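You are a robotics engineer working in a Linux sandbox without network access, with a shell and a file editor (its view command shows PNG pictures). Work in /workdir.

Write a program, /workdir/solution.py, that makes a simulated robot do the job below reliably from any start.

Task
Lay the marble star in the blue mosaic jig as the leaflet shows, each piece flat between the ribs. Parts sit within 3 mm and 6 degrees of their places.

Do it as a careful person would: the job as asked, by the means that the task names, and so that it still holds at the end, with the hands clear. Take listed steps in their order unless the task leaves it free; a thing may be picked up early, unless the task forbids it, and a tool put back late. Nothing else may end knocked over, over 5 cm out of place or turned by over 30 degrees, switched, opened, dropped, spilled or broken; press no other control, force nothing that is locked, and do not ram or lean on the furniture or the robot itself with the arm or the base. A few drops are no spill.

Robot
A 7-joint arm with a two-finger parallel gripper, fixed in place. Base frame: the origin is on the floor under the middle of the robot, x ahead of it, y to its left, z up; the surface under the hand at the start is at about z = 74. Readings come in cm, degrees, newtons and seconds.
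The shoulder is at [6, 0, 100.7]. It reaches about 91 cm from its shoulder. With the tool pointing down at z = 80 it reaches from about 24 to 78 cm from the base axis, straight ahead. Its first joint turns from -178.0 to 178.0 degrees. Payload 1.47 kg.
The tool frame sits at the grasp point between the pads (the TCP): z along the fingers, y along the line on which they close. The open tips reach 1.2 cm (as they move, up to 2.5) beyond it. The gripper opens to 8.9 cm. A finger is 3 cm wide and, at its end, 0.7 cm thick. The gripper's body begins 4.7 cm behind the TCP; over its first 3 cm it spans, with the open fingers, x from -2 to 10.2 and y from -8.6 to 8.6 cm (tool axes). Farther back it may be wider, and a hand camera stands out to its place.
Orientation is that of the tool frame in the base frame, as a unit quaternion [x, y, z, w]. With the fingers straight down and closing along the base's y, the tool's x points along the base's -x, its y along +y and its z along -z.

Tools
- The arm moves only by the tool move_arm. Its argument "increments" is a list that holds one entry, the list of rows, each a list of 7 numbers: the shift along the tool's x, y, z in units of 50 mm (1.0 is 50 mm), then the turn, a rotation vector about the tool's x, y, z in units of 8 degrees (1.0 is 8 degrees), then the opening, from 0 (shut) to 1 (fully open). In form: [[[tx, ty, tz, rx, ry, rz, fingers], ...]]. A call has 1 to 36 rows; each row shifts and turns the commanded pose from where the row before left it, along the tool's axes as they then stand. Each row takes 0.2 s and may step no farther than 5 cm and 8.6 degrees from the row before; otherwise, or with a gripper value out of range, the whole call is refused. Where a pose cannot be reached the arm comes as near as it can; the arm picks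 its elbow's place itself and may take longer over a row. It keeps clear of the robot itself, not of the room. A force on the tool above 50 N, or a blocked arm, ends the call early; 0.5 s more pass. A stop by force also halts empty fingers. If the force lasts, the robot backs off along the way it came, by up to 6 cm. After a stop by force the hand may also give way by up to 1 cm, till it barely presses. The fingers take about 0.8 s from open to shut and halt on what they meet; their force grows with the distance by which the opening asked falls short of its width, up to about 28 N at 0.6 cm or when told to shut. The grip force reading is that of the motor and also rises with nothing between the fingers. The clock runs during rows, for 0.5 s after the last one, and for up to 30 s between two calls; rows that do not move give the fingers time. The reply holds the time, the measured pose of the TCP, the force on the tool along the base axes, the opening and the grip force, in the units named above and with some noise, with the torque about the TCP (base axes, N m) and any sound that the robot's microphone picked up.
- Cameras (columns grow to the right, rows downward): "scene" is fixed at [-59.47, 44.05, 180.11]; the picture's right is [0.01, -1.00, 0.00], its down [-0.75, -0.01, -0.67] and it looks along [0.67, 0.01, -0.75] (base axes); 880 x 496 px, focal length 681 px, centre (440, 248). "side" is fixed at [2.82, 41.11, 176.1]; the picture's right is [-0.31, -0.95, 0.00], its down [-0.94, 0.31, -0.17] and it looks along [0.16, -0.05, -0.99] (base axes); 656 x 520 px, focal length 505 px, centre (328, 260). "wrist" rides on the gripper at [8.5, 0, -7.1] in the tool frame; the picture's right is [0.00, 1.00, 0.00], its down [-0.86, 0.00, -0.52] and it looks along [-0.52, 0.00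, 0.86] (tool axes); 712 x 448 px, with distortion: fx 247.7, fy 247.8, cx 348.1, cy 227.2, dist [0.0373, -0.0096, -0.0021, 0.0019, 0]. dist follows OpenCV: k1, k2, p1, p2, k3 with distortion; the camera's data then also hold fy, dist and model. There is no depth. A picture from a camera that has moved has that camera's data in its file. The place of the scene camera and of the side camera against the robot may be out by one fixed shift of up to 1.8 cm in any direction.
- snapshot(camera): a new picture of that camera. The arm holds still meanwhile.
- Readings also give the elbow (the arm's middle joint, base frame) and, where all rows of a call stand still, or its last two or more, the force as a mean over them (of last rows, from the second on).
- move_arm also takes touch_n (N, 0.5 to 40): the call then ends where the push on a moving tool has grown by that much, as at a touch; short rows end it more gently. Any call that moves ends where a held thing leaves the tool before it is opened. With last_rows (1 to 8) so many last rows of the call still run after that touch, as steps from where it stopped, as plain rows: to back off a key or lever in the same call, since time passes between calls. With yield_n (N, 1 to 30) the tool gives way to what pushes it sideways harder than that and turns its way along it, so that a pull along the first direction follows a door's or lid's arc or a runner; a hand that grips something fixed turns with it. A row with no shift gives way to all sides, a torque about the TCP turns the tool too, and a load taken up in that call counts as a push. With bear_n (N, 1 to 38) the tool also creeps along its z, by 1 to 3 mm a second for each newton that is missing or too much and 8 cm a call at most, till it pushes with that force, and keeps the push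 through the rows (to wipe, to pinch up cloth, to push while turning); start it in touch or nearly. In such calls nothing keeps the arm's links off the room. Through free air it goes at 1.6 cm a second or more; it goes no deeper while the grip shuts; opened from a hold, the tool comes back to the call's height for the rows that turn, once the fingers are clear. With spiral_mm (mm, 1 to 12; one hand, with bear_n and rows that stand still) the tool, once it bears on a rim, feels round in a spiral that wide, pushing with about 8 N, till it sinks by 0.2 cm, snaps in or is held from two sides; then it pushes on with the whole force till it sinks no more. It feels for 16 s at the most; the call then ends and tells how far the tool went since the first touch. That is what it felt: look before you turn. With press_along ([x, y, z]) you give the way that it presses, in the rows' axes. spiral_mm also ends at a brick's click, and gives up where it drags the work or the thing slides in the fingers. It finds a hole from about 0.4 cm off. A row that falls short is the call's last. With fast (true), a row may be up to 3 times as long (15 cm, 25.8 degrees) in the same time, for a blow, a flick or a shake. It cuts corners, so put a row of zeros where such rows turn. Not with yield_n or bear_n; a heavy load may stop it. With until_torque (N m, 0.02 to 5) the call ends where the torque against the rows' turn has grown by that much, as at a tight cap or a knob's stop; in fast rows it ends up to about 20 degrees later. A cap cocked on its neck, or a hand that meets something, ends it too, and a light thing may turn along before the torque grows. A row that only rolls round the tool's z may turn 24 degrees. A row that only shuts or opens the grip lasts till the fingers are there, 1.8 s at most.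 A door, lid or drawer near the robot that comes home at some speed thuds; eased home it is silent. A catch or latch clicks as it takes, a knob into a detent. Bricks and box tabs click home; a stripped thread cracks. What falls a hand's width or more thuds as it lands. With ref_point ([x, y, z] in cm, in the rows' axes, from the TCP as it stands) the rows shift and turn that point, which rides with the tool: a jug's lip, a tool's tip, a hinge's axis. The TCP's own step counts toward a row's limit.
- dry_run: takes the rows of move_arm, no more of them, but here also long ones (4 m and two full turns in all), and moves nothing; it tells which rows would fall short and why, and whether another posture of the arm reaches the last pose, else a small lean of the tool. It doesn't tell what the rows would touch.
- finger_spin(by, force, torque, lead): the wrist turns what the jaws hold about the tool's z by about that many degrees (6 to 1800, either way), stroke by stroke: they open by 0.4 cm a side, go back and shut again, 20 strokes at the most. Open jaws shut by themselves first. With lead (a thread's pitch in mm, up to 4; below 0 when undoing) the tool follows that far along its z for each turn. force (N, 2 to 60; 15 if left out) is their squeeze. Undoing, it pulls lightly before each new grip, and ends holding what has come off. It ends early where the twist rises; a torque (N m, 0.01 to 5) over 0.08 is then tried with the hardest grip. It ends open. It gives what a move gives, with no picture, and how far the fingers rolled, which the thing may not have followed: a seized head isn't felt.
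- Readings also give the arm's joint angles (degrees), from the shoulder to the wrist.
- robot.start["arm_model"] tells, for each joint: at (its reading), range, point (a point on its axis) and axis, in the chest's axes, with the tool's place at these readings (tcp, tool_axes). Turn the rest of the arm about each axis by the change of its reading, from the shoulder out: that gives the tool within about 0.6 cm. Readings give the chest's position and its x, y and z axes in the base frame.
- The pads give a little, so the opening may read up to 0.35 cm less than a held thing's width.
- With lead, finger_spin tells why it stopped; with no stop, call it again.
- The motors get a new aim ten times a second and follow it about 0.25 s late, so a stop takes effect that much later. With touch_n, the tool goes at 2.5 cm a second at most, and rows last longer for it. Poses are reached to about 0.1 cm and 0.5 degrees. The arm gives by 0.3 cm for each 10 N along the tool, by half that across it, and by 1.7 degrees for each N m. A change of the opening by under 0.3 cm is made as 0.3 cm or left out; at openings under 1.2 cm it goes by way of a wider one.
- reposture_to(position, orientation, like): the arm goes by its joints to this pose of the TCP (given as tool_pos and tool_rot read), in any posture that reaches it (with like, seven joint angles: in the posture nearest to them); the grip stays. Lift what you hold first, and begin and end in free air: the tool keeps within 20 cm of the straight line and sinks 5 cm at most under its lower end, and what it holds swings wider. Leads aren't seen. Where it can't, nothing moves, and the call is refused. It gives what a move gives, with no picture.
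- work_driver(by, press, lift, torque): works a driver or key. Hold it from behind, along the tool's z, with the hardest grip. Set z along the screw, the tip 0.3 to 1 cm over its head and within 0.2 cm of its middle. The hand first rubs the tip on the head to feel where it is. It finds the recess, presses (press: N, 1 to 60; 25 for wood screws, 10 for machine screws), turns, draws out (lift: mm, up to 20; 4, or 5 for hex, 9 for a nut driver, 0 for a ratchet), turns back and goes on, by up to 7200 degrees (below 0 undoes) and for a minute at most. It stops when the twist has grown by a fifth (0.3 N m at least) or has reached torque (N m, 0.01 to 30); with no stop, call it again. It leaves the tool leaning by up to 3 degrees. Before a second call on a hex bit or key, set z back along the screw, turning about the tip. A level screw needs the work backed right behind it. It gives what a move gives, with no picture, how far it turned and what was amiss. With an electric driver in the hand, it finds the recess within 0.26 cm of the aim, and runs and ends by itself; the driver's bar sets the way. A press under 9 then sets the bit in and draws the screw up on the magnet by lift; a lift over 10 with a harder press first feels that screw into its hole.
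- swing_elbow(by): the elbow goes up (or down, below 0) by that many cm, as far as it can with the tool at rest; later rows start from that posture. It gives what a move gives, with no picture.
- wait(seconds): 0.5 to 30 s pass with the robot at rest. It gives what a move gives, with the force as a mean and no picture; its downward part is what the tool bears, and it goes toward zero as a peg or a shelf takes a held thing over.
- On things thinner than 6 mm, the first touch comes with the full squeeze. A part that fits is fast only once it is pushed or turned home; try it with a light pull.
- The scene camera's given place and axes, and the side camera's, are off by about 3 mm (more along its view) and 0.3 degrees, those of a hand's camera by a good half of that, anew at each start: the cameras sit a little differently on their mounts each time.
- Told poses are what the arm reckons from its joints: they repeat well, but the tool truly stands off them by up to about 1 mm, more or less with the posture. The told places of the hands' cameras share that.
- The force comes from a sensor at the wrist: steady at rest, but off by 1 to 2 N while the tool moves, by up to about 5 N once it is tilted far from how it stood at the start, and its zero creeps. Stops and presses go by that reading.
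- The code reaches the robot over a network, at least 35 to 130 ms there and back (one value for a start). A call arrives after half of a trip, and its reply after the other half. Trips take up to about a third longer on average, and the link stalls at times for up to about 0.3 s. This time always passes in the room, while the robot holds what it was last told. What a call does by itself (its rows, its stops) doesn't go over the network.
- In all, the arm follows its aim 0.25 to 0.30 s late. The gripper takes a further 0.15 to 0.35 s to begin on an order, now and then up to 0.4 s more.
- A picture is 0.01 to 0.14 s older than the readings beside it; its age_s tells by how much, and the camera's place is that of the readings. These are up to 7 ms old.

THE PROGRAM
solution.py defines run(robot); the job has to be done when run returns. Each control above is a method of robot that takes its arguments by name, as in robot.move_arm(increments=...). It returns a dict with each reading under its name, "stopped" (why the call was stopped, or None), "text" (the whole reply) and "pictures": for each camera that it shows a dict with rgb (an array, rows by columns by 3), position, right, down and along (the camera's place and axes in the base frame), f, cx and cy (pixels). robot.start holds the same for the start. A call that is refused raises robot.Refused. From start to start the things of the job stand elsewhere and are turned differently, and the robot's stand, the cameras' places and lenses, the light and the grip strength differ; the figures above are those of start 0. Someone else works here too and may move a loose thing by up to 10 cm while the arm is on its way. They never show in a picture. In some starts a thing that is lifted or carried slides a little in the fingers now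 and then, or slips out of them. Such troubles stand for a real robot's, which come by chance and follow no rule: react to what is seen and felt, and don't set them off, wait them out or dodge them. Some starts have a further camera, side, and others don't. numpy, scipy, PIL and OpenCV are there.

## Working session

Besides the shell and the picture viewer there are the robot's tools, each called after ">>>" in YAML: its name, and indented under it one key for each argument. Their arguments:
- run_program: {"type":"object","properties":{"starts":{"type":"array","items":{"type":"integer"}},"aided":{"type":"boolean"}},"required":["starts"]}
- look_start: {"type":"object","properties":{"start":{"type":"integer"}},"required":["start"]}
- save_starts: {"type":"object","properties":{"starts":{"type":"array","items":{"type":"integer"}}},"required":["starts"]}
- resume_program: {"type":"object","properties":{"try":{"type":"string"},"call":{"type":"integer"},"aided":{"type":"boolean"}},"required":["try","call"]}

Start 0 reads:
clock: 0.0
tool_pos: [39.45, 36.03, 108.31]
tool_rot: [0.0, 1.0, 0.001, 0.0]
contact_force: [0.0, 0.0, 0.0]
torque: [0.0, 0.0, 0.0]
gripper_width: 8.88
gripper_force: 0.1
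joint angles: [45.8, 2.6, 1.4, 94.9, 0.0, 82.5, -132.9]
elbow: [10.51, 4.79, 129.7]
chest position: [0.0, -0.0, 100.7]
chest axes: [[1.0, 0.0, 0.0], [0.0, 1.0, 0.0], [0.0, 0.0, 1.0]]
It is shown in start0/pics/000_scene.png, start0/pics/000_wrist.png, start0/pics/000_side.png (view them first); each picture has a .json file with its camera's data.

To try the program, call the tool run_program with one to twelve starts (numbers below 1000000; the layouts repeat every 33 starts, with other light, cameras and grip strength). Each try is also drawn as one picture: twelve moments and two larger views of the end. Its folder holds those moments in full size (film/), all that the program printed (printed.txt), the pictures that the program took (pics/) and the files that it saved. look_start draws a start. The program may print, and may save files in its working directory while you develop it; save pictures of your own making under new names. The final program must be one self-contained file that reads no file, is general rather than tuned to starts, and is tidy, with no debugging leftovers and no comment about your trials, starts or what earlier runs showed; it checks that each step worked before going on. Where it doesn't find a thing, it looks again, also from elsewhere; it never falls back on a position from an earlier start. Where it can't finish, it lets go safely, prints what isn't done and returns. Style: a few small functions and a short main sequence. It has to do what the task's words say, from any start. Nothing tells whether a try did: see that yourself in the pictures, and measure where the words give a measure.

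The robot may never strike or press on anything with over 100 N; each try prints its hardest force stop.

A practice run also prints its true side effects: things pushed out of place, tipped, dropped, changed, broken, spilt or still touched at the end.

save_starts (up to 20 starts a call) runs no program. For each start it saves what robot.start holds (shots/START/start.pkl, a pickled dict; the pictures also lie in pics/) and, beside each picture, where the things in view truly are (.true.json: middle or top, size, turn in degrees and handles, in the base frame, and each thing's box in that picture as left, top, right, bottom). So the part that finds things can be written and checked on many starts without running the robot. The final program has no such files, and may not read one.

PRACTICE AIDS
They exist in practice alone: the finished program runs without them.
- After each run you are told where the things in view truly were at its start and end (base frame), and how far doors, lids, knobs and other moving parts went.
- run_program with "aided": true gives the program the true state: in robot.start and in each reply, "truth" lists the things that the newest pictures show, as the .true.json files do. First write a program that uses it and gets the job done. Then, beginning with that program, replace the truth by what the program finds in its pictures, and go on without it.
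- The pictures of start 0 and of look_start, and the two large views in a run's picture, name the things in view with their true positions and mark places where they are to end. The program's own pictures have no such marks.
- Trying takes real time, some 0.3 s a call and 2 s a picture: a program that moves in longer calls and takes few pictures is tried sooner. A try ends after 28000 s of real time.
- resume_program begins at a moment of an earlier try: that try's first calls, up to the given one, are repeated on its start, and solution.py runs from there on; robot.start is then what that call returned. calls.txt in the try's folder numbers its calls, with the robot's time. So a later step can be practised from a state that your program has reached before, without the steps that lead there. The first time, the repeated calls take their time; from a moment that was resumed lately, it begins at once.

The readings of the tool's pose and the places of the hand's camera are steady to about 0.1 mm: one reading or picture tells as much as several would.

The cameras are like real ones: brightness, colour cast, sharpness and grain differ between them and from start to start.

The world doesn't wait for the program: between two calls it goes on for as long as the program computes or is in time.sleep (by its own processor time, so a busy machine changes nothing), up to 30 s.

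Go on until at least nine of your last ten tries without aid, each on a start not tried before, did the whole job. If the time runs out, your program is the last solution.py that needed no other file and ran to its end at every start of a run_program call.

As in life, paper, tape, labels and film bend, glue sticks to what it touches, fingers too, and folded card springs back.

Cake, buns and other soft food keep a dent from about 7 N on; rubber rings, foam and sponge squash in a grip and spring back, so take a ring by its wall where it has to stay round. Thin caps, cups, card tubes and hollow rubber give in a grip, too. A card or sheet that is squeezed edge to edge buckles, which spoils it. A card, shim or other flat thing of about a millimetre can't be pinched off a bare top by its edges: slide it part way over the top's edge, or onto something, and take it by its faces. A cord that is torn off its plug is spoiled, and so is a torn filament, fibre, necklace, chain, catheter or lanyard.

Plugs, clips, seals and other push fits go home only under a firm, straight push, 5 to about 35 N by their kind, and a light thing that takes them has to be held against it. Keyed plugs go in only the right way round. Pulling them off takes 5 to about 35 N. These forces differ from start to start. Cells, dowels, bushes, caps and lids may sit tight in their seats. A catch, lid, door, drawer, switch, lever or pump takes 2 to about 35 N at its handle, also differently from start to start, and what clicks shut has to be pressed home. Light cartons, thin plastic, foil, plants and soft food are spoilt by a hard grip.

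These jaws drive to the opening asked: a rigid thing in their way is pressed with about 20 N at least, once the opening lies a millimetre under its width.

```bash
cd /workdir; ls -laR . | head -50; for f in start0/pics/*.json; do echo $f; cat $f; echo; done; nproc; free -g; python3 -c "import cv2, scipy, numpy; print(cv2.__version__, scipy.__version__, numpy.__version__)"
```

```text
.:
total 16
drwxr-xr-x  4 agent agent 4096 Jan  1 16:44 .
drwxr-xr-x 22 root  root  4096 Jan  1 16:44 ..
drwxr-xr-x  2 agent agent 4096 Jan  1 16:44 pics
drwxr-xr-x  3 agent agent 4096 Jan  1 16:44 start0

./pics:
total 8
drwxr-xr-x 2 agent agent 4096 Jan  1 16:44 .
drwxr-xr-x 4 agent agent 4096 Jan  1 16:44 ..

./start0:
total 12
drwxr-xr-x 3 agent agent 4096 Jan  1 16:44 .
drwxr-xr-x 4 agent agent 4096 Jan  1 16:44 ..
drwxr-xr-x 2 agent agent 4096 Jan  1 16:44 pics

./start0/pics:
total 1704
drwxr-xr-x 2 agent agent   4096 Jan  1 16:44 .
drwxr-xr-x 3 agent agent   4096 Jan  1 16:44 ..
-rw-r--r-- 1 agent agent    194 Jan  1  1970 000_scene.json
-rw-r--r-- 1 agent agent 650376 Jan  1  1970 000_scene.png
-rw-r--r-- 1 agent agent    195 Jan  1  1970 000_side.json
-rw-r--r-- 1 agent agent 530377 Jan  1  1970 000_side.png
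-rw-r--r-- 1 agent agent    269 Jan  1  1970 000_wrist.json
-rw-r--r-- 1 agent agent 537046 Jan  1  1970 000_wrist.png
start0/pics/000_scene.json
{"position": [-59.47, 44.05, 180.11], "right": [0.0098, -1.0, 0.0], "down": [-0.7464, -0.0073, -0.6654], "along": [0.6654, 0.0065, -0.7464], "f": 681.4, "cx": 440.0, "cy": 248.0, "age_s": 0.101}
start0/pics/000_side.json
{"position": [2.82, 41.11, 176.1], "right": [-0.3108, -0.9505, 0.0], "down": [-0.9374, 0.3065, -0.1651], "along": [0.1569, -0.0513, -0.9863], "f": 505.2, "cx": 328.0, "cy": 260.0, "age_s": 0.106}
start0/pics/000_wrist.json
{"position": [30.98, 35.97, 115.43], "right": [-0.0011, 1.0, 0.0023], "down": [0.8566, -0.0002, 0.516], "along": [0.516, 0.0025, -0.8566], "f": 247.7, "cx": 348.1, "cy": 227.2, "fy": 247.8, "dist": [0.0373, -0.0096, -0.0021, 0.0019, 0], "model": "radial", "age_s": 0.1}
2
               total        used        free      shared  buff/cache   available
Mem:               3           0           3           0           0           3
Swap:              0           0           0
4.12.0 1.16.1 2.3.5
```

View /workdir/start0/pics/000_scene.png

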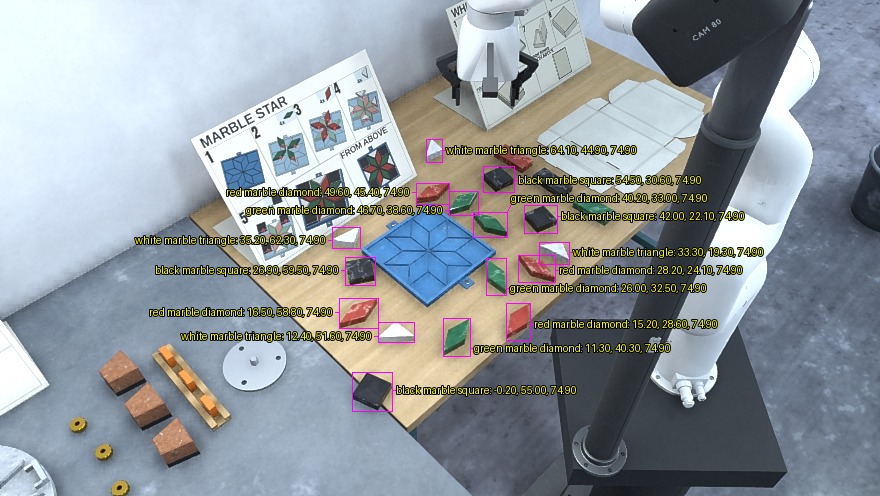

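View /workdir/start0/pics/000_wrist.png

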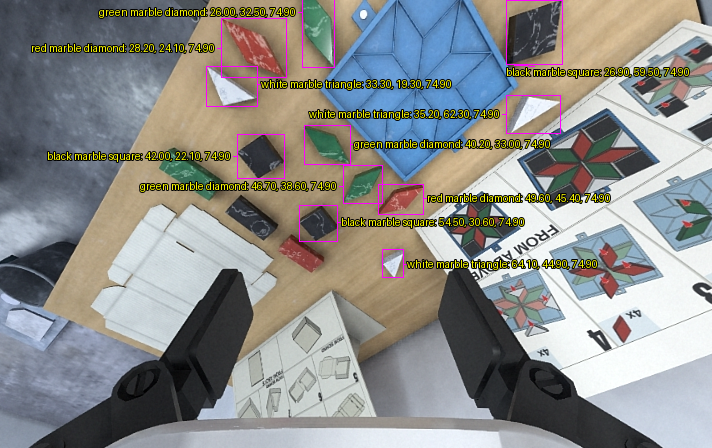

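View /workdir/start0/pics/000_side.png

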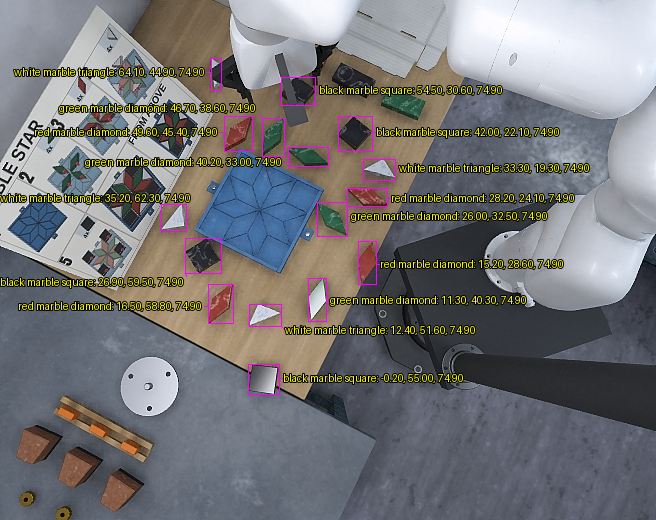

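>>> save_starts:
  starts: [0,1,2,3,4,5,6,7,8,9,10,11,12,13,14,15,16,17,18,19]

```text
shots/0: start.pkl, pics/000_scene.true.json, pics/000_wrist.true.json, pics/000_side.true.json
shots/1: start.pkl, pics/000_scene.true.json, pics/000_wrist.true.json, pics/000_side.true.json
shots/2: start.pkl, pics/000_scene.true.json, pics/000_wrist.true.json, pics/000_side.true.json
shots/3: start.pkl, pics/000_scene.true.json, pics/000_wrist.true.json, pics/000_side.true.json
shots/4: start.pkl, pics/000_scene.true.json, pics/000_wrist.true.json, pics/000_side.true.json
shots/5: start.pkl, pics/000_scene.true.json, pics/000_wrist.true.json, pics/000_side.true.json
shots/6: start.pkl, pics/000_scene.true.json, pics/000_wrist.true.json, pics/000_side.true.json
shots/7: start.pkl, pics/000_scene.true.json, pics/000_wrist.true.json, pics/000_side.true.json
shots/8: start.pkl, pics/000_scene.true.json, pics/000_wrist.true.json, pics/000_side.true.json
shots/9: start.pkl, pics/000_scene.true.json, pics/000_wrist.true.json, pics/000_side.true.json
shots/10: start.pkl, pics/000_scene.true.json, pics/000_wrist.true.json, pics/000_side.true.json
shots/11: start.pkl, pics/000_scene.true.json, pics/000_wrist.true.json, pics/000_side.true.json
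shots/12: start.pkl, pics/000_scene.true.json, pics/000_wrist.true.json, pics/000_side.true.json
shots/13: start.pkl, pics/000_scene.true.json, pics/000_wrist.true.json, pics/000_side.true.json
shots/14: start.pkl, pics/000_scene.true.json, pics/000_wrist.true.json, pics/000_side.true.json
shots/15: start.pkl, pics/000_scene.true.json, pics/000_wrist.true.json, pics/000_side.true.json
shots/16: start.pkl, pics/000_scene.true.json, pics/000_wrist.true.json, pics/000_side.true.json
shots/17: start.pkl, pics/000_scene.true.json, pics/000_wrist.true.json, pics/000_side.true.json
shots/18: start.pkl, pics/000_scene.true.json, pics/000_wrist.true.json, pics/000_side.true.json
shots/19: start.pkl, pics/000_scene.true.json, pics/000_wrist.true.json, pics/000_side.true.json
```

```bash
cd /workdir; ls -R shots/0; cat shots/0/pics/000_scene.true.json; echo; python3 -c "
import pickle
s=pickle.load(open('shots/0/start.pkl','rb'))
for k,v in s.items():
    if k=='pictures':
        for c,p in v.items(): print(c,{a:(b if a!='rgb' else b.shape) for a,b in p.items()})
    else: print(k,v)
"
```

```text
shots/0:
pics
start.pkl

shots/0/pics:
000_scene.json
000_scene.png
000_scene.true.json
000_side.json
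000_side.png
000_side.true.json
000_wrist.json
000_wrist.png
000_wrist.true.json
{"time_s": 0.0, "things": [{"name": "green marble diamond", "centre": [11.3, 40.3, 74.9], "size": [8.9, 3.7, 1.8], "yaw": 146.0, "tilt": 0, "foot_top_z": [74.0, 75.8], "box": [443, 318, 470, 356]}, {"name": "red marble diamond", "centre": [16.5, 58.8, 74.9], "size": [8.9, 3.7, 1.8], "yaw": 132.0, "tilt": 0, "foot_top_z": [74.0, 75.8], "box": [339, 298, 378, 328]}, {"name": "green marble diamond", "centre": [40.2, 33.0, 74.9], "size": [8.9, 3.7, 1.8], "yaw": 51.0, "tilt": 0, "foot_top_z": [74.0, 75.8], "box": [473, 212, 507, 237]}, {"name": "red marble diamond", "centre": [49.6, 45.4, 74.9], "size": [8.9, 3.7, 1.8], "yaw": 125.0, "tilt": 0, "foot_top_z": [74.0, 75.8], "box": [416, 183, 449, 204]}, {"name": "green marble diamond", "centre": [46.7, 38.6, 74.9], "size": [8.9, 3.7, 1.8], "yaw": 134.0, "tilt": 0, "foot_top_z": [74.0, 75.8], "box": [449, 191, 478, 215]}, {"name": "red marble diamond", "centre": [28.2, 24.1, 74.9], "size": [8.9, 3.7, 1.8], "yaw": 49.0, "tilt": 0, "foot_top_z": [74.0, 75.8], "box": [518, 255, 555, 282]}, {"name": "green marble diamond", "centre": [26.0, 32.5, 74.9], "size": [8.9, 3.7, 1.8], "yaw": -156.0, "tilt": 0, "foot_top_z": [74.0, 75.8], "box": [486, 258, 506, 295]}, {"name": "red marble diamond", "centre": [15.2, 28.6, 74.9], "size": [8.9, 3.7, 1.8], "yaw": 147.0, "tilt": 0, "foot_top_z": [74.0, 75.8], "box": [506, 303, 530, 340]}, {"name": "white marble triangle", "centre": [12.4, 51.6, 74.9], "size": [3.3, 6.7, 1.8], "yaw": -176.0, "tilt": 0, "foot_top_z": [74.0, 75.8], "box": [378, 322, 414, 342]}, {"name": "white marble triangle", "centre": [33.3, 19.3, 74.9], "size": [3.3, 6.7, 1.8], "yaw": 147.0, "tilt": 0, "foot_top_z": [74.0, 75.8], "box": [539, 242, 569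, 264]}, {"name": "white marble triangle", "centre": [35.2, 62.3, 74.9], "size": [3.3, 6.7, 1.8], "yaw": 36.0, "tilt": 0, "foot_top_z": [74.0, 75.8], "box": [332, 227, 360, 248]}, {"name": "white marble triangle", "centre": [64.1, 44.9, 74.9], "size": [3.3, 6.7, 1.8], "yaw": 80.0, "tilt": 0, "foot_top_z": [74.0, 75.8], "box": [426, 139, 442, 162]}, {"name": "black marble square", "centre": [-0.2, 55.0, 74.9], "size": [5.0, 5.0, 1.8], "yaw": 154.0, "tilt": 0, "foot_top_z": [74.0, 75.8], "box": [352, 372, 392, 411]}, {"name": "black marble square", "centre": [42.0, 22.1, 74.9], "size": [5.0, 5.0, 1.8], "yaw": 120.0, "tilt": 0, "foot_top_z": [74.0, 75.8], "box": [524, 205, 557, 233]}, {"name": "black marble square", "centre": [26.9, 59.5, 74.9], "size": [5.0, 5.0, 1.8], "yaw": 105.0, "tilt": 0, "foot_top_z": [74.0, 75.8], "box": [345, 257, 375, 285]}, {"name": "black marble square", "centre": [54.5, 30.6, 74.9], "size": [5.0, 5.0, 1.8], "yaw": -56.0, "tilt": 0, "foot_top_z": [74.0, 75.8], "box": [483, 166, 514, 192]}]}
stopped None
text clock: 0.0
tool_pos: [39.45, 36.03, 108.31]
tool_rot: [0.0, 1.0, 0.001, 0.0]
contact_force: [0.0, 0.0, 0.0]
torque: [0.0, 0.0, 0.0]
gripper_width: 8.88
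gripper_force: 0.1
joint angles: [45.8, 2.6, 1.4, 94.9, 0.0, 82.5, -132.9]
elbow: [10.51, 4.79, 129.7]
chest position: [0.0, -0.0, 100.7]
chest axes: [[1.0, 0.0, 0.0], [0.0, 1.0, 0.0], [0.0, 0.0, 1.0]]
clock 0.0
tool_pos [39.45, 36.03, 108.31]
tool_rot [0.0, 1.0, 0.001, 0.0]
contact_force [0.0, 0.0, 0.0]
torque [0.0, 0.0, 0.0]
gripper_width 8.88
gripper_force 0.1
joint angles [45.8, 2.6, 1.4, 94.9, 0.0, 82.5, -132.9]
elbow [10.51, 4.79, 129.7]
chest position [0.0, -0.0, 100.7]
chest axes [[1.0, 0.0, 0.0], [0.0, 1.0, 0.0], [0.0, 0.0, 1.0]]
scene {'position': array([-59.47,  44.05, 180.11]), 'right': array([ 0.0098, -1.    ,  0.    ]), 'down': array([-0.7464, -0.0073, -0.6654]), 'along': array([ 0.6654,  0.0065, -0.7464]), 'f': 681.4, 'cx': 440.0, 'cy': 248.0, 'age_s': 0.101, 'rgb': (496, 880, 3)}
wrist {'position': array([ 30.98,  35.97, 115.43]), 'right': array([-0.0011,  1.    ,  0.0023]), 'down': array([ 8.566e-01, -2.000e-04,  5.160e-01]), 'along': array([ 0.516 ,  0.0025, -0.8566]), 'f': 247.7, 'cx': 348.1, 'cy': 227.2, 'fy': 247.8, 'dist': array([ 0.0373, -0.0096, -0.0021,  0.0019,  0.    ]), 'model': 'radial', 'age_s': 0.1, 'rgb': (448, 712, 3)}
side {'position': array([  2.82,  41.11, 176.1 ]), 'right': array([-0.3108, -0.9505,  0.    ]), 'down': array([-0.9374,  0.3065, -0.1651]), 'along': array([ 0.1569, -0.0513, -0.9863]), 'f': 505.2, 'cx': 328.0, 'cy': 260.0, 'age_s': 0.106, 'rgb': (520, 656, 3)}
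arm_model {'at': [45.76, 2.57, 1.39, 94.89, -0.01, 82.47, -132.87], 'range': [[-175.0, 175.0], [-116.0, 118.0], [-175.0, 175.0], [-3.0, 181.0], [-175.0, 175.0], [-95.0, 178.0], [-175.0, 175.0]], 'point': [[6.0, 0.0, 0.0], [6.0, 0.0, 0.0], [6.92, 0.94, 29.27], [10.48, 4.78, 29.04], [34.27, 30.42, 32.28], [34.27, 30.42, 32.28], [39.44, 36.0, 22.58]], 'axis': [[0.0, 0.0, 1.0], [-0.7164, 0.6977, 0.0], [0.0312, 0.0321, 0.999], [-0.7331, 0.6802, 0.0011], [0.6743, 0.727, -0.1298], [-0.7331, 0.6801, 0.0009], [0.0002, 0.0016, -1.0]], 'slides': [False, False, False, False, False, False, False], 'tcp': [39.44, 36.03, 7.61], 'tool_axes': [[-1.0, -0.0003, -0.0002], [-0.0003, 1.0, 0.0016], [0.0002, 0.0016, -1.0]]}
```

>>> save_starts:
  starts: [20,21,22,23,24,25,26,27,28,29,30,31,32]

```text
shots/20: start.pkl, pics/000_scene.true.json, pics/000_wrist.true.json, pics/000_side.true.json
shots/21: start.pkl, pics/000_scene.true.json, pics/000_wrist.true.json, pics/000_side.true.json
shots/22: start.pkl, pics/000_scene.true.json, pics/000_wrist.true.json, pics/000_side.true.json
shots/23: start.pkl, pics/000_scene.true.json, pics/000_wrist.true.json, pics/000_side.true.json
shots/24: start.pkl, pics/000_scene.true.json, pics/000_wrist.true.json, pics/000_side.true.json
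shots/25: start.pkl, pics/000_scene.true.json, pics/000_wrist.true.json, pics/000_side.true.json
shots/26: start.pkl, pics/000_scene.true.json, pics/000_wrist.true.json, pics/000_side.true.json
shots/27: start.pkl, pics/000_scene.true.json, pics/000_wrist.true.json, pics/000_side.true.json
shots/28: start.pkl, pics/000_scene.true.json, pics/000_wrist.true.json, pics/000_side.true.json
shots/29: start.pkl, pics/000_scene.true.json, pics/000_wrist.true.json, pics/000_side.true.json
shots/30: start.pkl, pics/000_scene.true.json, pics/000_wrist.true.json, pics/000_side.true.json
shots/31: start.pkl, pics/000_scene.true.json, pics/000_wrist.true.json, pics/000_side.true.json
shots/32: start.pkl, pics/000_scene.true.json, pics/000_wrist.true.json, pics/000_side.true.json
```

```bash
cd /workdir; mkdir -p v; cat > mont.py <<'E'
import pickle,sys,cv2,numpy as np
cam=sys.argv[1]; out=sys.argv[2]; ids=[int(a) for a in sys.argv[3:]]
ims=[]
for i in ids:
    s=pickle.load(open(f'shots/{i}/start.pkl','rb'))
    im=s['pictures'][cam]['rgb'][:,:,::-1].copy()
    cv2.putText(im,str(i),(5,25),0,0.9,(0,255,255),2)
    ims.append(im)
H=max(i.shape[0] for i in ims);W=max(i.shape[1] for i in ims)
ims=[np.pad(i,((0,H-i.shape[0]),(0,W-i.shape[1]),(0,0))) for i in ims]
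while len(ims)%2: ims.append(np.zeros_like(ims[0]))
cv2.imwrite(out,np.vstack([np.hstack(ims[i:i+2]) for i in range(0,len(ims),2)]))
E
python3 mont.py scene v/s0.png 0 1 2 3 4 5; python3 mont.py wrist v/w0.png 0 1 2 3 4 5
python3 -c "
import pickle,json,numpy as np
for i in range(33):
    s=pickle.load(open(f'shots/{i}/start.pkl','rb'))
    t=json.load(open(f'shots/{i}/pics/000_scene.true.json'))['things']
    c=np.array([x['centre'] for x in t])
    sz={x['name'].split()[-1]:x['size'] for x in t}
    r=np.hypot(c[:,0]-6,c[:,1])
    print(i,s['tool_pos'],s['tool_rot'],list(s['pictures']),len(t),c.min(0),c.max(0),round(r.min()),round(r.max()),sz,set(x['name'] for x in t).__len__(), s['chest position'])
"
```

```text
0 [39.45, 36.03, 108.31] [0.0, 1.0, 0.001, 0.0] ['scene', 'wrist', 'side'] 16 [-0.2 19.3 74.9] [64.1 62.3 74.9] 30 73 {'diamond': [8.9, 3.7, 1.8], 'triangle': [3.3, 6.7, 1.8], 'square': [5.0, 5.0, 1.8]} 4 [0.0, -0.0, 100.7]
1 [6.75, 46.14, 104.23] [0.0, 1.0, -0.001, 0.0] ['scene', 'wrist', 'side'] 16 [10.6 11.5 74.9] [67.  75.3 74.9] 36 79 {'diamond': [8.9, 3.7, 1.8], 'triangle': [3.3, 6.7, 1.8], 'square': [5.0, 5.0, 1.8]} 4 [0.02, -0.0, 100.7]
2 [33.62, 37.61, 104.87] [0.0, 1.0, 0.0, 0.0] ['scene', 'wrist', 'side'] 16 [ 5.5 16.4 74.9] [66.  72.2 74.9] 37 76 {'diamond': [8.9, 3.7, 1.8], 'triangle': [3.3, 6.7, 1.8], 'square': [5.0, 5.0, 1.8]} 4 [-0.0, -0.01, 100.68]
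3 [37.93, 9.74, 108.17] [0.0, 1.0, 0.0, 0.0] ['scene', 'wrist', 'side'] 16 [ 30.  -27.4  74.9] [75.3 28.4 74.9] 26 73 {'diamond': [8.9, 3.7, 1.8], 'triangle': [3.3, 6.7, 1.8], 'square': [5.0, 5.0, 1.8]} 4 [0.0, -0.02, 100.7]
4 [16.13, 48.39, 101.84] [0.0, 1.0, 0.0, 0.0] ['scene', 'wrist', 'side'] 16 [ 1.6 16.  74.9] [59.1 72.2 74.9] 33 74 {'diamond': [8.9, 3.7, 1.8], 'triangle': [3.3, 6.7, 1.8], 'square': [5.0, 5.0, 1.8]} 4 [-0.01, 0.0, 100.69]
5 [10.97, 33.99, 100.73] [-0.001, 1.0, -0.001, 0.0] ['scene', 'wrist', 'side'] 16 [ 3.1 14.8 74.9] [55.8 74.1 74.9] 32 76 {'diamond': [8.9, 3.7, 1.8], 'triangle': [3.3, 6.7, 1.8], 'square': [5.0, 5.0, 1.8]} 4 [-0.01, -0.01, 100.7]
6 [46.94, 21.88, 108.09] [0.001, 1.0, 0.0, 0.001] ['scene', 'wrist', 'side'] 16 [ 1.3 14.9 74.9] [57.7 77.9 74.9] 36 81 {'diamond': [8.9, 3.7, 1.8], 'triangle': [3.3, 6.7, 1.8], 'square': [5.0, 5.0, 1.8]} 4 [-0.02, -0.01, 100.71]
7 [47.65, 24.1, 98.83] [0.0, 1.0, 0.0, 0.0] ['scene', 'wrist', 'side'] 16 [ 34.4 -11.5  74.9] [79.1 44.1 74.9] 32 74 {'diamond': [8.9, 3.7, 1.8], 'triangle': [3.3, 6.7, 1.8], 'square': [5.0, 5.0, 1.8]} 4 [0.01, 0.01, 100.69]
8 [26.03, 45.46, 104.77] [0.0, 1.0, 0.0, 0.0] ['scene', 'wrist', 'side'] 16 [ 6.7 10.1 74.9] [71.1 64.2 74.9] 29 76 {'diamond': [8.9, 3.7, 1.8], 'triangle': [3.3, 6.7, 1.8], 'square': [5.0, 5.0, 1.8]} 4 [0.01, -0.0, 100.69]
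9 [3.17, 39.58, 106.25] [0.0, 1.0, 0.0, 0.0] ['scene', 'wrist', 'side'] 16 [15.5 10.2 74.9] [74.4 65.6 74.9] 30 76 {'diamond': [8.9, 3.7, 1.8], 'triangle': [3.3, 6.7, 1.8], 'square': [5.0, 5.0, 1.8]} 4 [0.01, -0.0, 100.7]
10 [21.55, 36.5, 105.21] [0.0, 1.0, 0.0, 0.0] ['scene', 'wrist', 'side'] 16 [34.5 -6.9 74.9] [68.9 48.1 74.9] 30 75 {'diamond': [8.9, 3.7, 1.8], 'triangle': [3.3, 6.7, 1.8], 'square': [5.0, 5.0, 1.8]} 4 [0.0, 0.0, 100.68]
11 [40.4, -21.0, 107.71] [0.0, 1.0, 0.0, 0.0] ['scene', 'wrist', 'side'] 16 [ 35.5 -11.9  74.9] [75.6 42.5 74.9] 30 80 {'diamond': [8.9, 3.7, 1.8], 'triangle': [3.3, 6.7, 1.8], 'square': [5.0, 5.0, 1.8]} 4 [-0.01, 0.0, 100.7]
12 [43.91, 30.36, 100.37] [0.001, 1.0, 0.0, -0.001] ['scene', 'wrist', 'side'] 16 [31.1 -8.1 74.9] [66.6 43.9 74.9] 27 71 {'diamond': [8.9, 3.7, 1.8], 'triangle': [3.3, 6.7, 1.8], 'square': [5.0, 5.0, 1.8]} 4 [-0.01, 0.01, 100.69]
13 [44.72, -11.93, 98.46] [-0.001, 1.0, 0.0, 0.0] ['scene', 'wrist', 'side'] 16 [ 30.2 -22.2  74.9] [67.9 29.2 74.9] 24 66 {'diamond': [8.9, 3.7, 1.8], 'triangle': [3.3, 6.7, 1.8], 'square': [5.0, 5.0, 1.8]} 4 [0.01, 0.0, 100.7]
14 [42.88, 23.64, 101.17] [0.0, 1.0, -0.001, -0.001] ['scene', 'wrist', 'side'] 16 [35.6 -6.1 74.9] [73.8 46.4 74.9] 30 75 {'diamond': [8.9, 3.7, 1.8], 'triangle': [3.3, 6.7, 1.8], 'square': [5.0, 5.0, 1.8]} 4 [-0.01, -0.0, 100.7]
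15 [45.28, 9.82, 101.32] [0.0, 1.0, 0.0, 0.001] ['scene', 'wrist', 'side'] 16 [ 32.8 -14.2  74.9] [73.4 40.3 74.9] 28 72 {'diamond': [8.9, 3.7, 1.8], 'triangle': [3.3, 6.7, 1.8], 'square': [5.0, 5.0, 1.8]} 4 [-0.0, 0.0, 100.71]
16 [50.18, -3.78, 105.34] [0.0, 1.0, -0.001, 0.0] ['scene', 'wrist', 'side'] 16 [30.3 -5.4 74.9] [69.4 49.2 74.9] 29 76 {'diamond': [8.9, 3.7, 1.8], 'triangle': [3.3, 6.7, 1.8], 'square': [5.0, 5.0, 1.8]} 4 [-0.01, 0.0, 100.69]
17 [37.95, -9.7, 108.08] [0.0, 1.0, 0.0, 0.0] ['scene', 'wrist', 'side'] 16 [ 35.1 -12.8  74.9] [74.3 41.3 74.9] 31 72 {'diamond': [8.9, 3.7, 1.8], 'triangle': [3.3, 6.7, 1.8], 'square': [5.0, 5.0, 1.8]} 4 [-0.01, 0.01, 100.69]
18 [38.2, 18.21, 100.97] [0.0, 1.0, 0.0, 0.0] ['scene', 'wrist', 'side'] 16 [11.1 14.5 74.9] [70.4 70.9 74.9] 38 77 {'diamond': [8.9, 3.7, 1.8], 'triangle': [3.3, 6.7, 1.8], 'square': [5.0, 5.0, 1.8]} 4 [-0.02, -0.01, 100.69]
19 [41.01, 19.92, 103.08] [0.0, 1.0, 0.0, 0.0] ['scene', 'wrist', 'side'] 16 [ 26.5 -22.5  74.9] [62.6 29.4 74.9] 23 59 {'diamond': [8.9, 3.7, 1.8], 'triangle': [3.3, 6.7, 1.8], 'square': [5.0, 5.0, 1.8]} 4 [-0.02, -0.0, 100.71]
20 [8.21, 40.18, 105.44] [-0.001, 1.0, 0.0, 0.0] ['scene', 'wrist', 'side'] 16 [ 7.  21.6 74.9] [63.2 73.4 74.9] 38 76 {'diamond': [8.9, 3.7, 1.8], 'triangle': [3.3, 6.7, 1.8], 'square': [5.0, 5.0, 1.8]} 4 [-0.01, -0.01, 100.73]
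21 [7.01, 41.67, 99.76] [0.0, 1.0, 0.0, 0.0] ['scene', 'wrist', 'side'] 16 [-1.1 17.1 74.9] [52.4 73.  74.9] 33 75 {'diamond': [8.9, 3.7, 1.8], 'triangle': [3.3, 6.7, 1.8], 'square': [5.0, 5.0, 1.8]} 4 [-0.0, -0.0, 100.68]
22 [9.33, 38.32, 98.71] [0.0, 1.0, 0.0, 0.0] ['scene', 'wrist', 'side'] 16 [ 8.4 14.8 74.9] [72.4 72.5 74.9] 37 83 {'diamond': [8.9, 3.7, 1.8], 'triangle': [3.3, 6.7, 1.8], 'square': [5.0, 5.0, 1.8]} 4 [-0.01, -0.0, 100.71]
23 [41.48, 22.96, 106.9] [0.001, 1.0, 0.001, 0.0] ['scene', 'wrist', 'side'] 16 [ 35.8 -20.7  74.9] [79.7 36.2 74.9] 33 82 {'diamond': [8.9, 3.7, 1.8], 'triangle': [3.3, 6.7, 1.8], 'square': [5.0, 5.0, 1.8]} 4 [0.01, 0.0, 100.71]
24 [39.25, -1.28, 104.69] [0.001, 1.0, 0.001, -0.001] ['scene', 'wrist', 'side'] 16 [ 30.6 -22.2  74.9] [63.1 34.4 74.9] 26 62 {'diamond': [8.9, 3.7, 1.8], 'triangle': [3.3, 6.7, 1.8], 'square': [5.0, 5.0, 1.8]} 4 [-0.0, 0.01, 100.7]
25 [40.91, 25.6, 103.82] [0.002, 1.0, 0.001, 0.0] ['scene', 'wrist', 'side'] 16 [ 30.9 -26.1  74.9] [66.4 25.2 74.9] 27 66 {'diamond': [8.9, 3.7, 1.8], 'triangle': [3.3, 6.7, 1.8], 'square': [5.0, 5.0, 1.8]} 4 [0.01, 0.0, 100.68]
26 [46.83, 25.65, 98.89] [0.0, 1.0, 0.0, 0.0] ['scene', 'wrist', 'side'] 16 [ 33.9 -17.1  74.9] [75.2 38.3 74.9] 29 71 {'diamond': [8.9, 3.7, 1.8], 'triangle': [3.3, 6.7, 1.8], 'square': [5.0, 5.0, 1.8]} 4 [-0.01, 0.01, 100.72]
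27 [47.59, 24.22, 101.51] [0.0, 1.0, 0.0, 0.0] ['scene', 'wrist', 'side'] 16 [29.5 -6.5 74.9] [64.7 48.5 74.9] 24 70 {'diamond': [8.9, 3.7, 1.8], 'triangle': [3.3, 6.7, 1.8], 'square': [5.0, 5.0, 1.8]} 4 [-0.0, -0.01, 100.7]
28 [22.43, 43.18, 98.67] [0.0, 1.0, 0.0, 0.0] ['scene', 'wrist', 'side'] 16 [ 3.4 17.7 74.9] [64.2 74.6 74.9] 33 77 {'diamond': [8.9, 3.7, 1.8], 'triangle': [3.3, 6.7, 1.8], 'square': [5.0, 5.0, 1.8]} 4 [-0.0, 0.0, 100.68]
29 [44.19, 30.01, 100.56] [0.001, 1.0, 0.001, 0.0] ['scene', 'wrist', 'side'] 16 [ 7.6  7.2 74.9] [68.8 63.9 74.9] 34 73 {'diamond': [8.9, 3.7, 1.8], 'triangle': [3.3, 6.7, 1.8], 'square': [5.0, 5.0, 1.8]} 4 [0.01, 0.0, 100.71]
30 [47.23, 4.19, 100.42] [0.0, 1.0, 0.0, 0.0] ['scene', 'wrist', 'side'] 16 [15.9 15.9 74.9] [70.2 65.9 74.9] 35 74 {'diamond': [8.9, 3.7, 1.8], 'triangle': [3.3, 6.7, 1.8], 'square': [5.0, 5.0, 1.8]} 4 [0.02, 0.01, 100.7]
31 [39.44, 33.98, 107.5] [0.0, 1.0, 0.0, 0.0] ['scene', 'wrist', 'side'] 16 [ 1.3 19.3 74.9] [55.9 79.8 74.9] 36 84 {'diamond': [8.9, 3.7, 1.8], 'triangle': [3.3, 6.7, 1.8], 'square': [5.0, 5.0, 1.8]} 4 [0.01, -0.01, 100.69]
32 [38.54, 32.38, 108.38] [-0.001, 1.0, 0.0, 0.0] ['scene', 'wrist', 'side'] 16 [ 31.6 -20.5  74.9] [65.7 32.4 74.9] 26 61 {'diamond': [8.9, 3.7, 1.8], 'triangle': [3.3, 6.7, 1.8], 'square': [5.0, 5.0, 1.8]} 4 [0.0, 0.0, 100.71]
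```

View /workdir/v/s0.png

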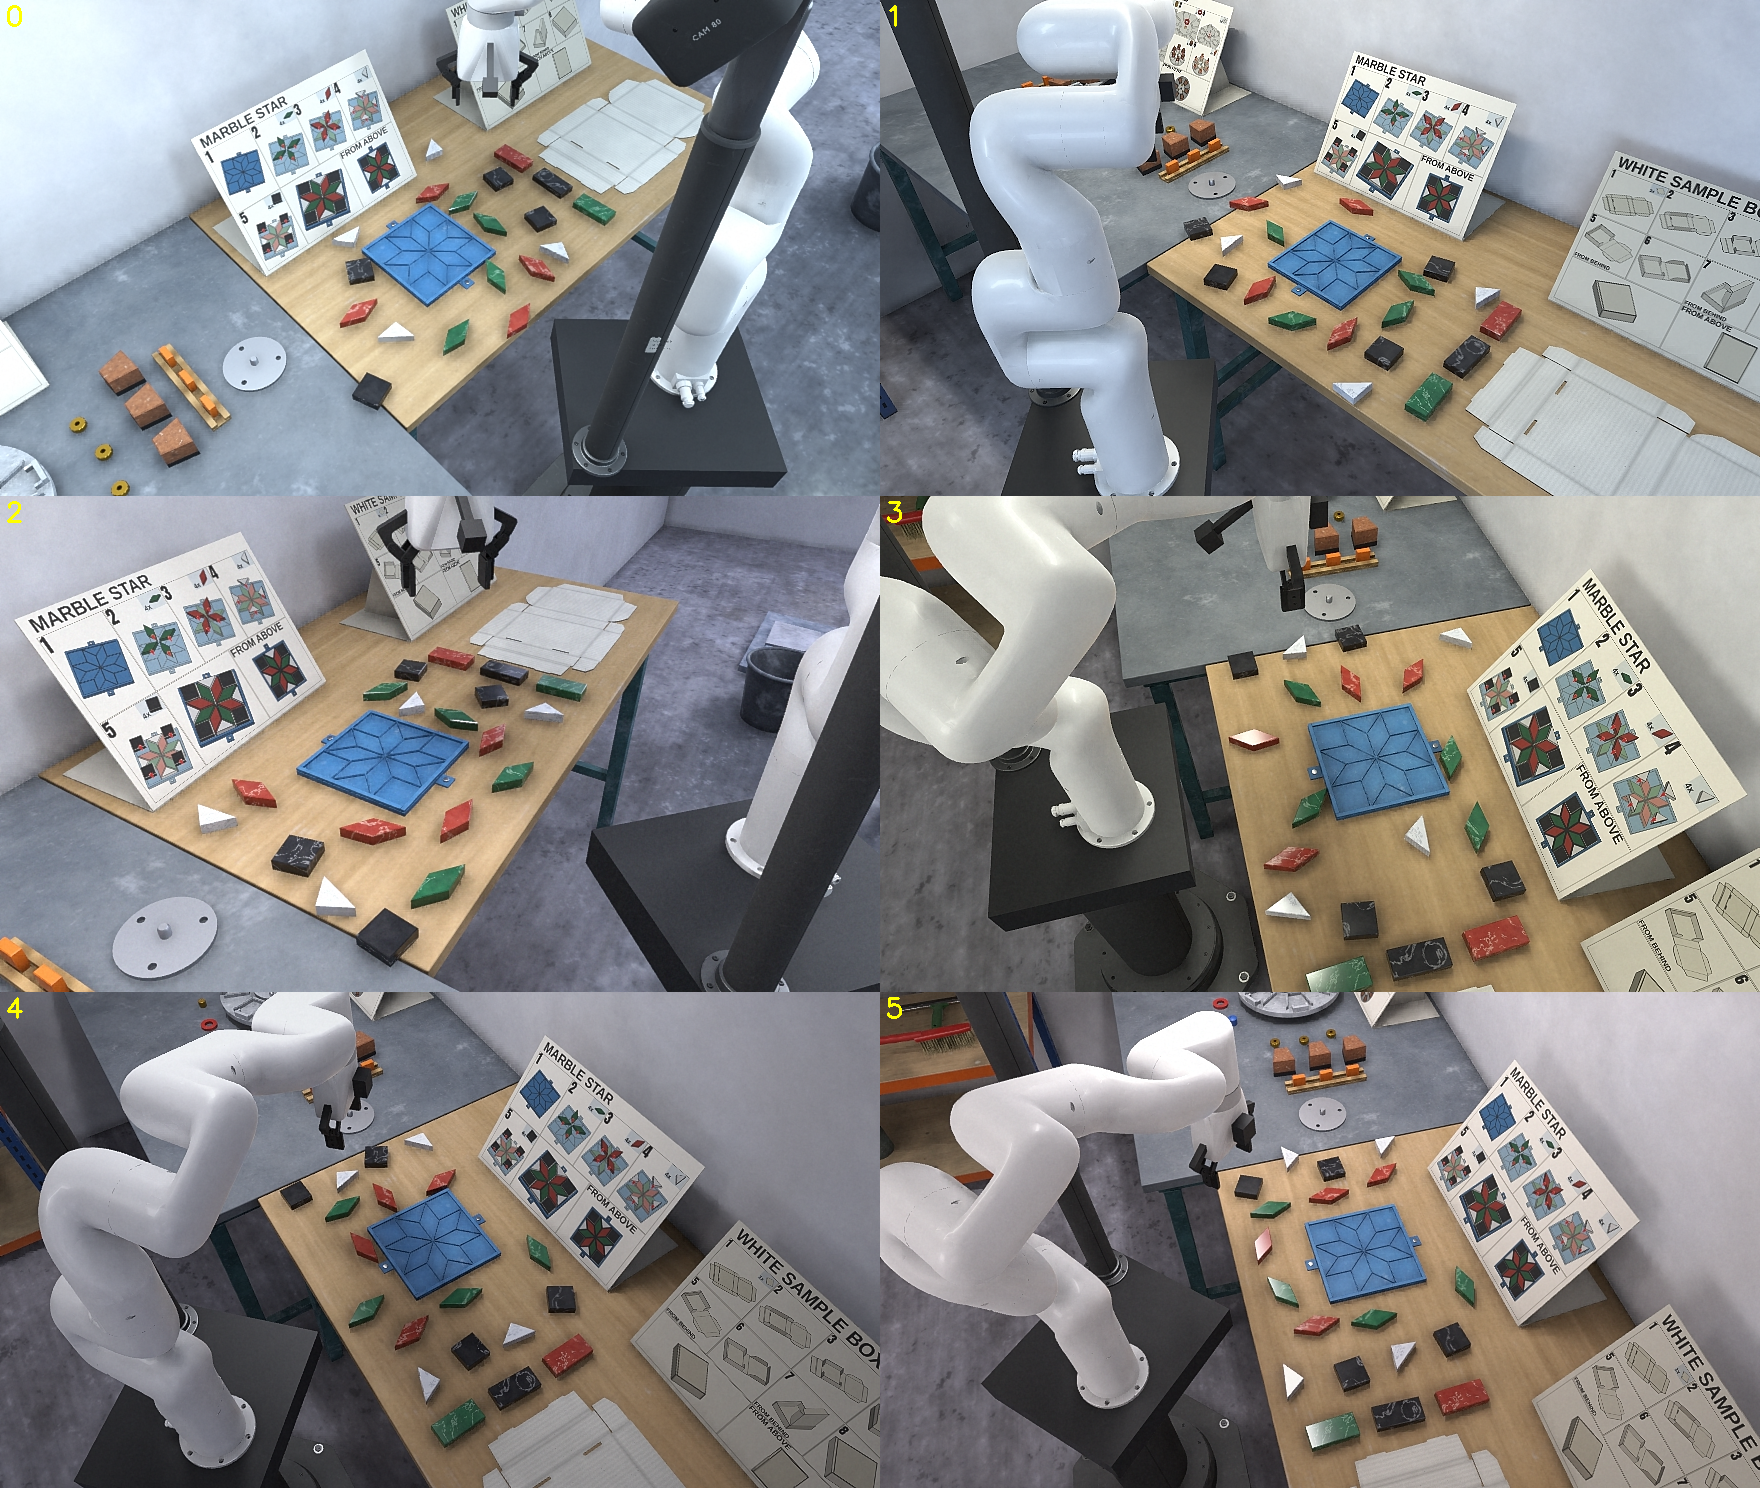

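View /workdir/v/w0.png

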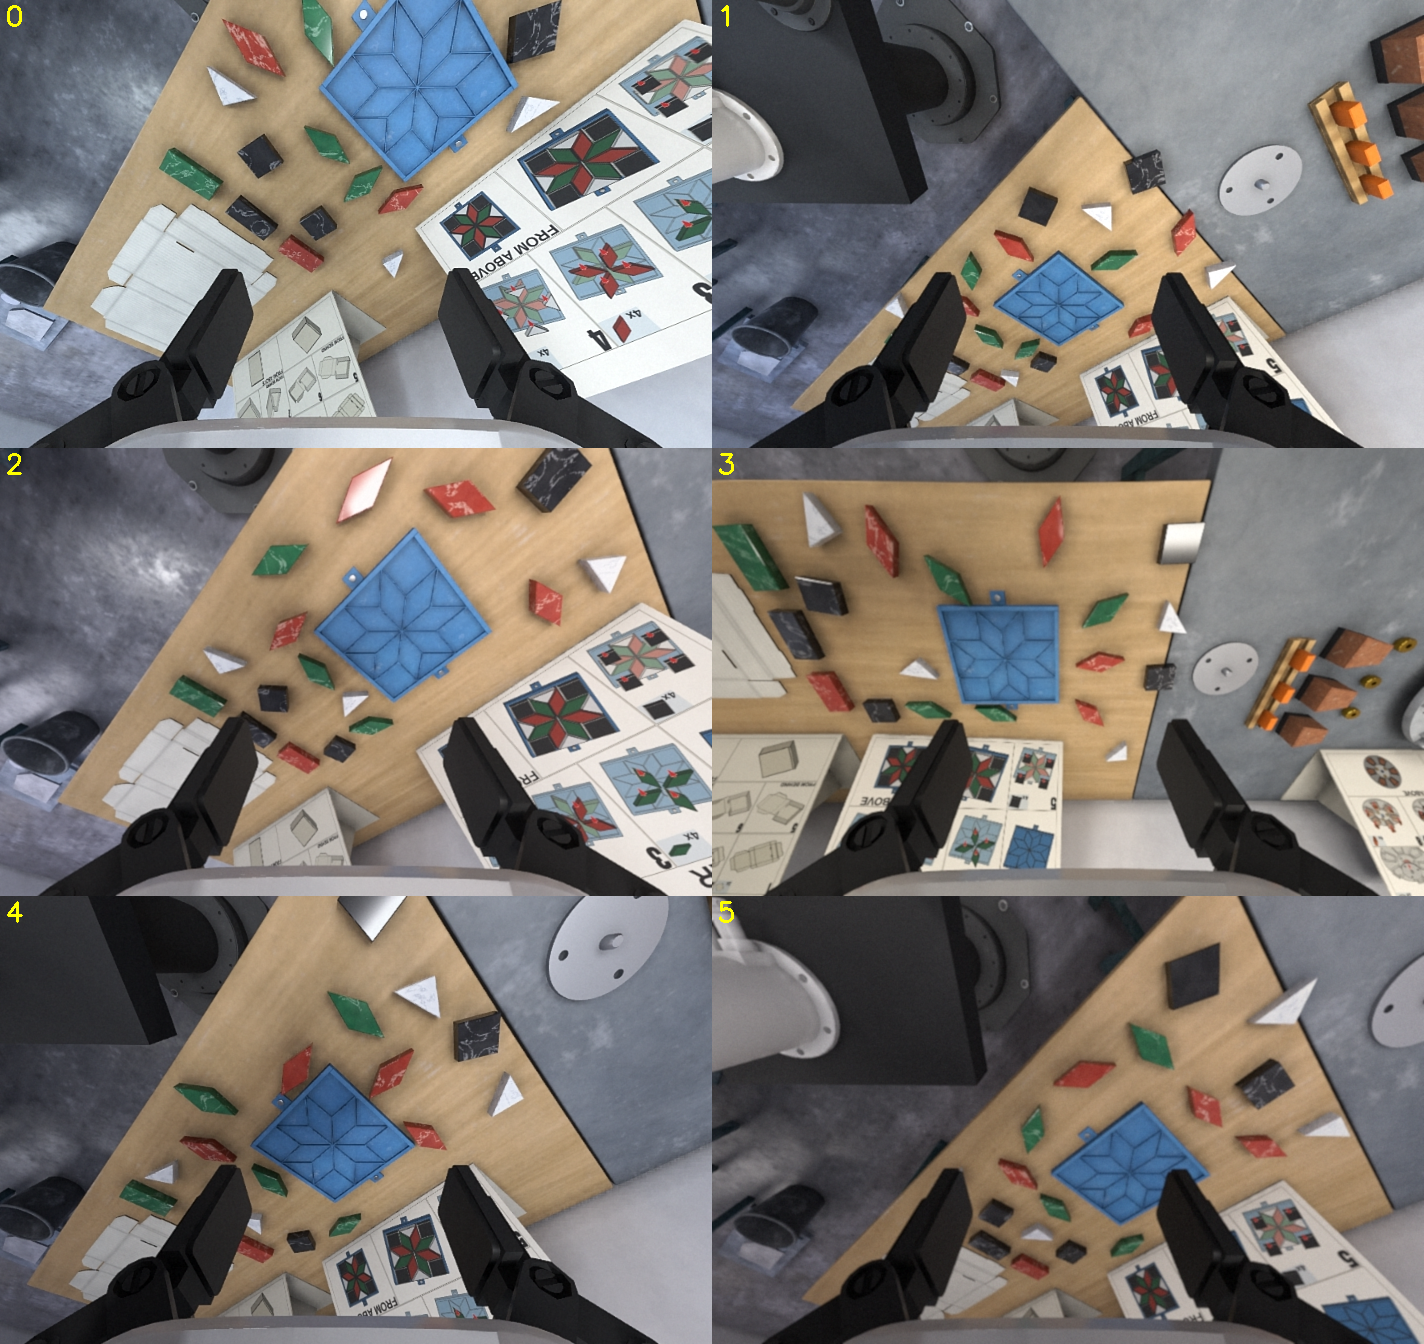

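```bash
cd /workdir; python3 -c "
import pickle,cv2,numpy as np
s=pickle.load(open('shots/2/start.pkl','rb'))
im=s['pictures']['scene']['rgb'][:,:,::-1]
src=np.float32([[15,117],[243,37],[328,184],[150,314]])
dst=np.float32([[0,0],[1400,0],[1400,1000],[0,1000]])
cv2.imwrite('v/leaf.png',cv2.warpPerspective(im,cv2.getPerspectiveTransform(src,dst),(1400,1000),flags=cv2.INTER_CUBIC))
"; python3 mont.py scene v/s1.png 6 7 8 9 10 11;
```

```text
(no output)
```

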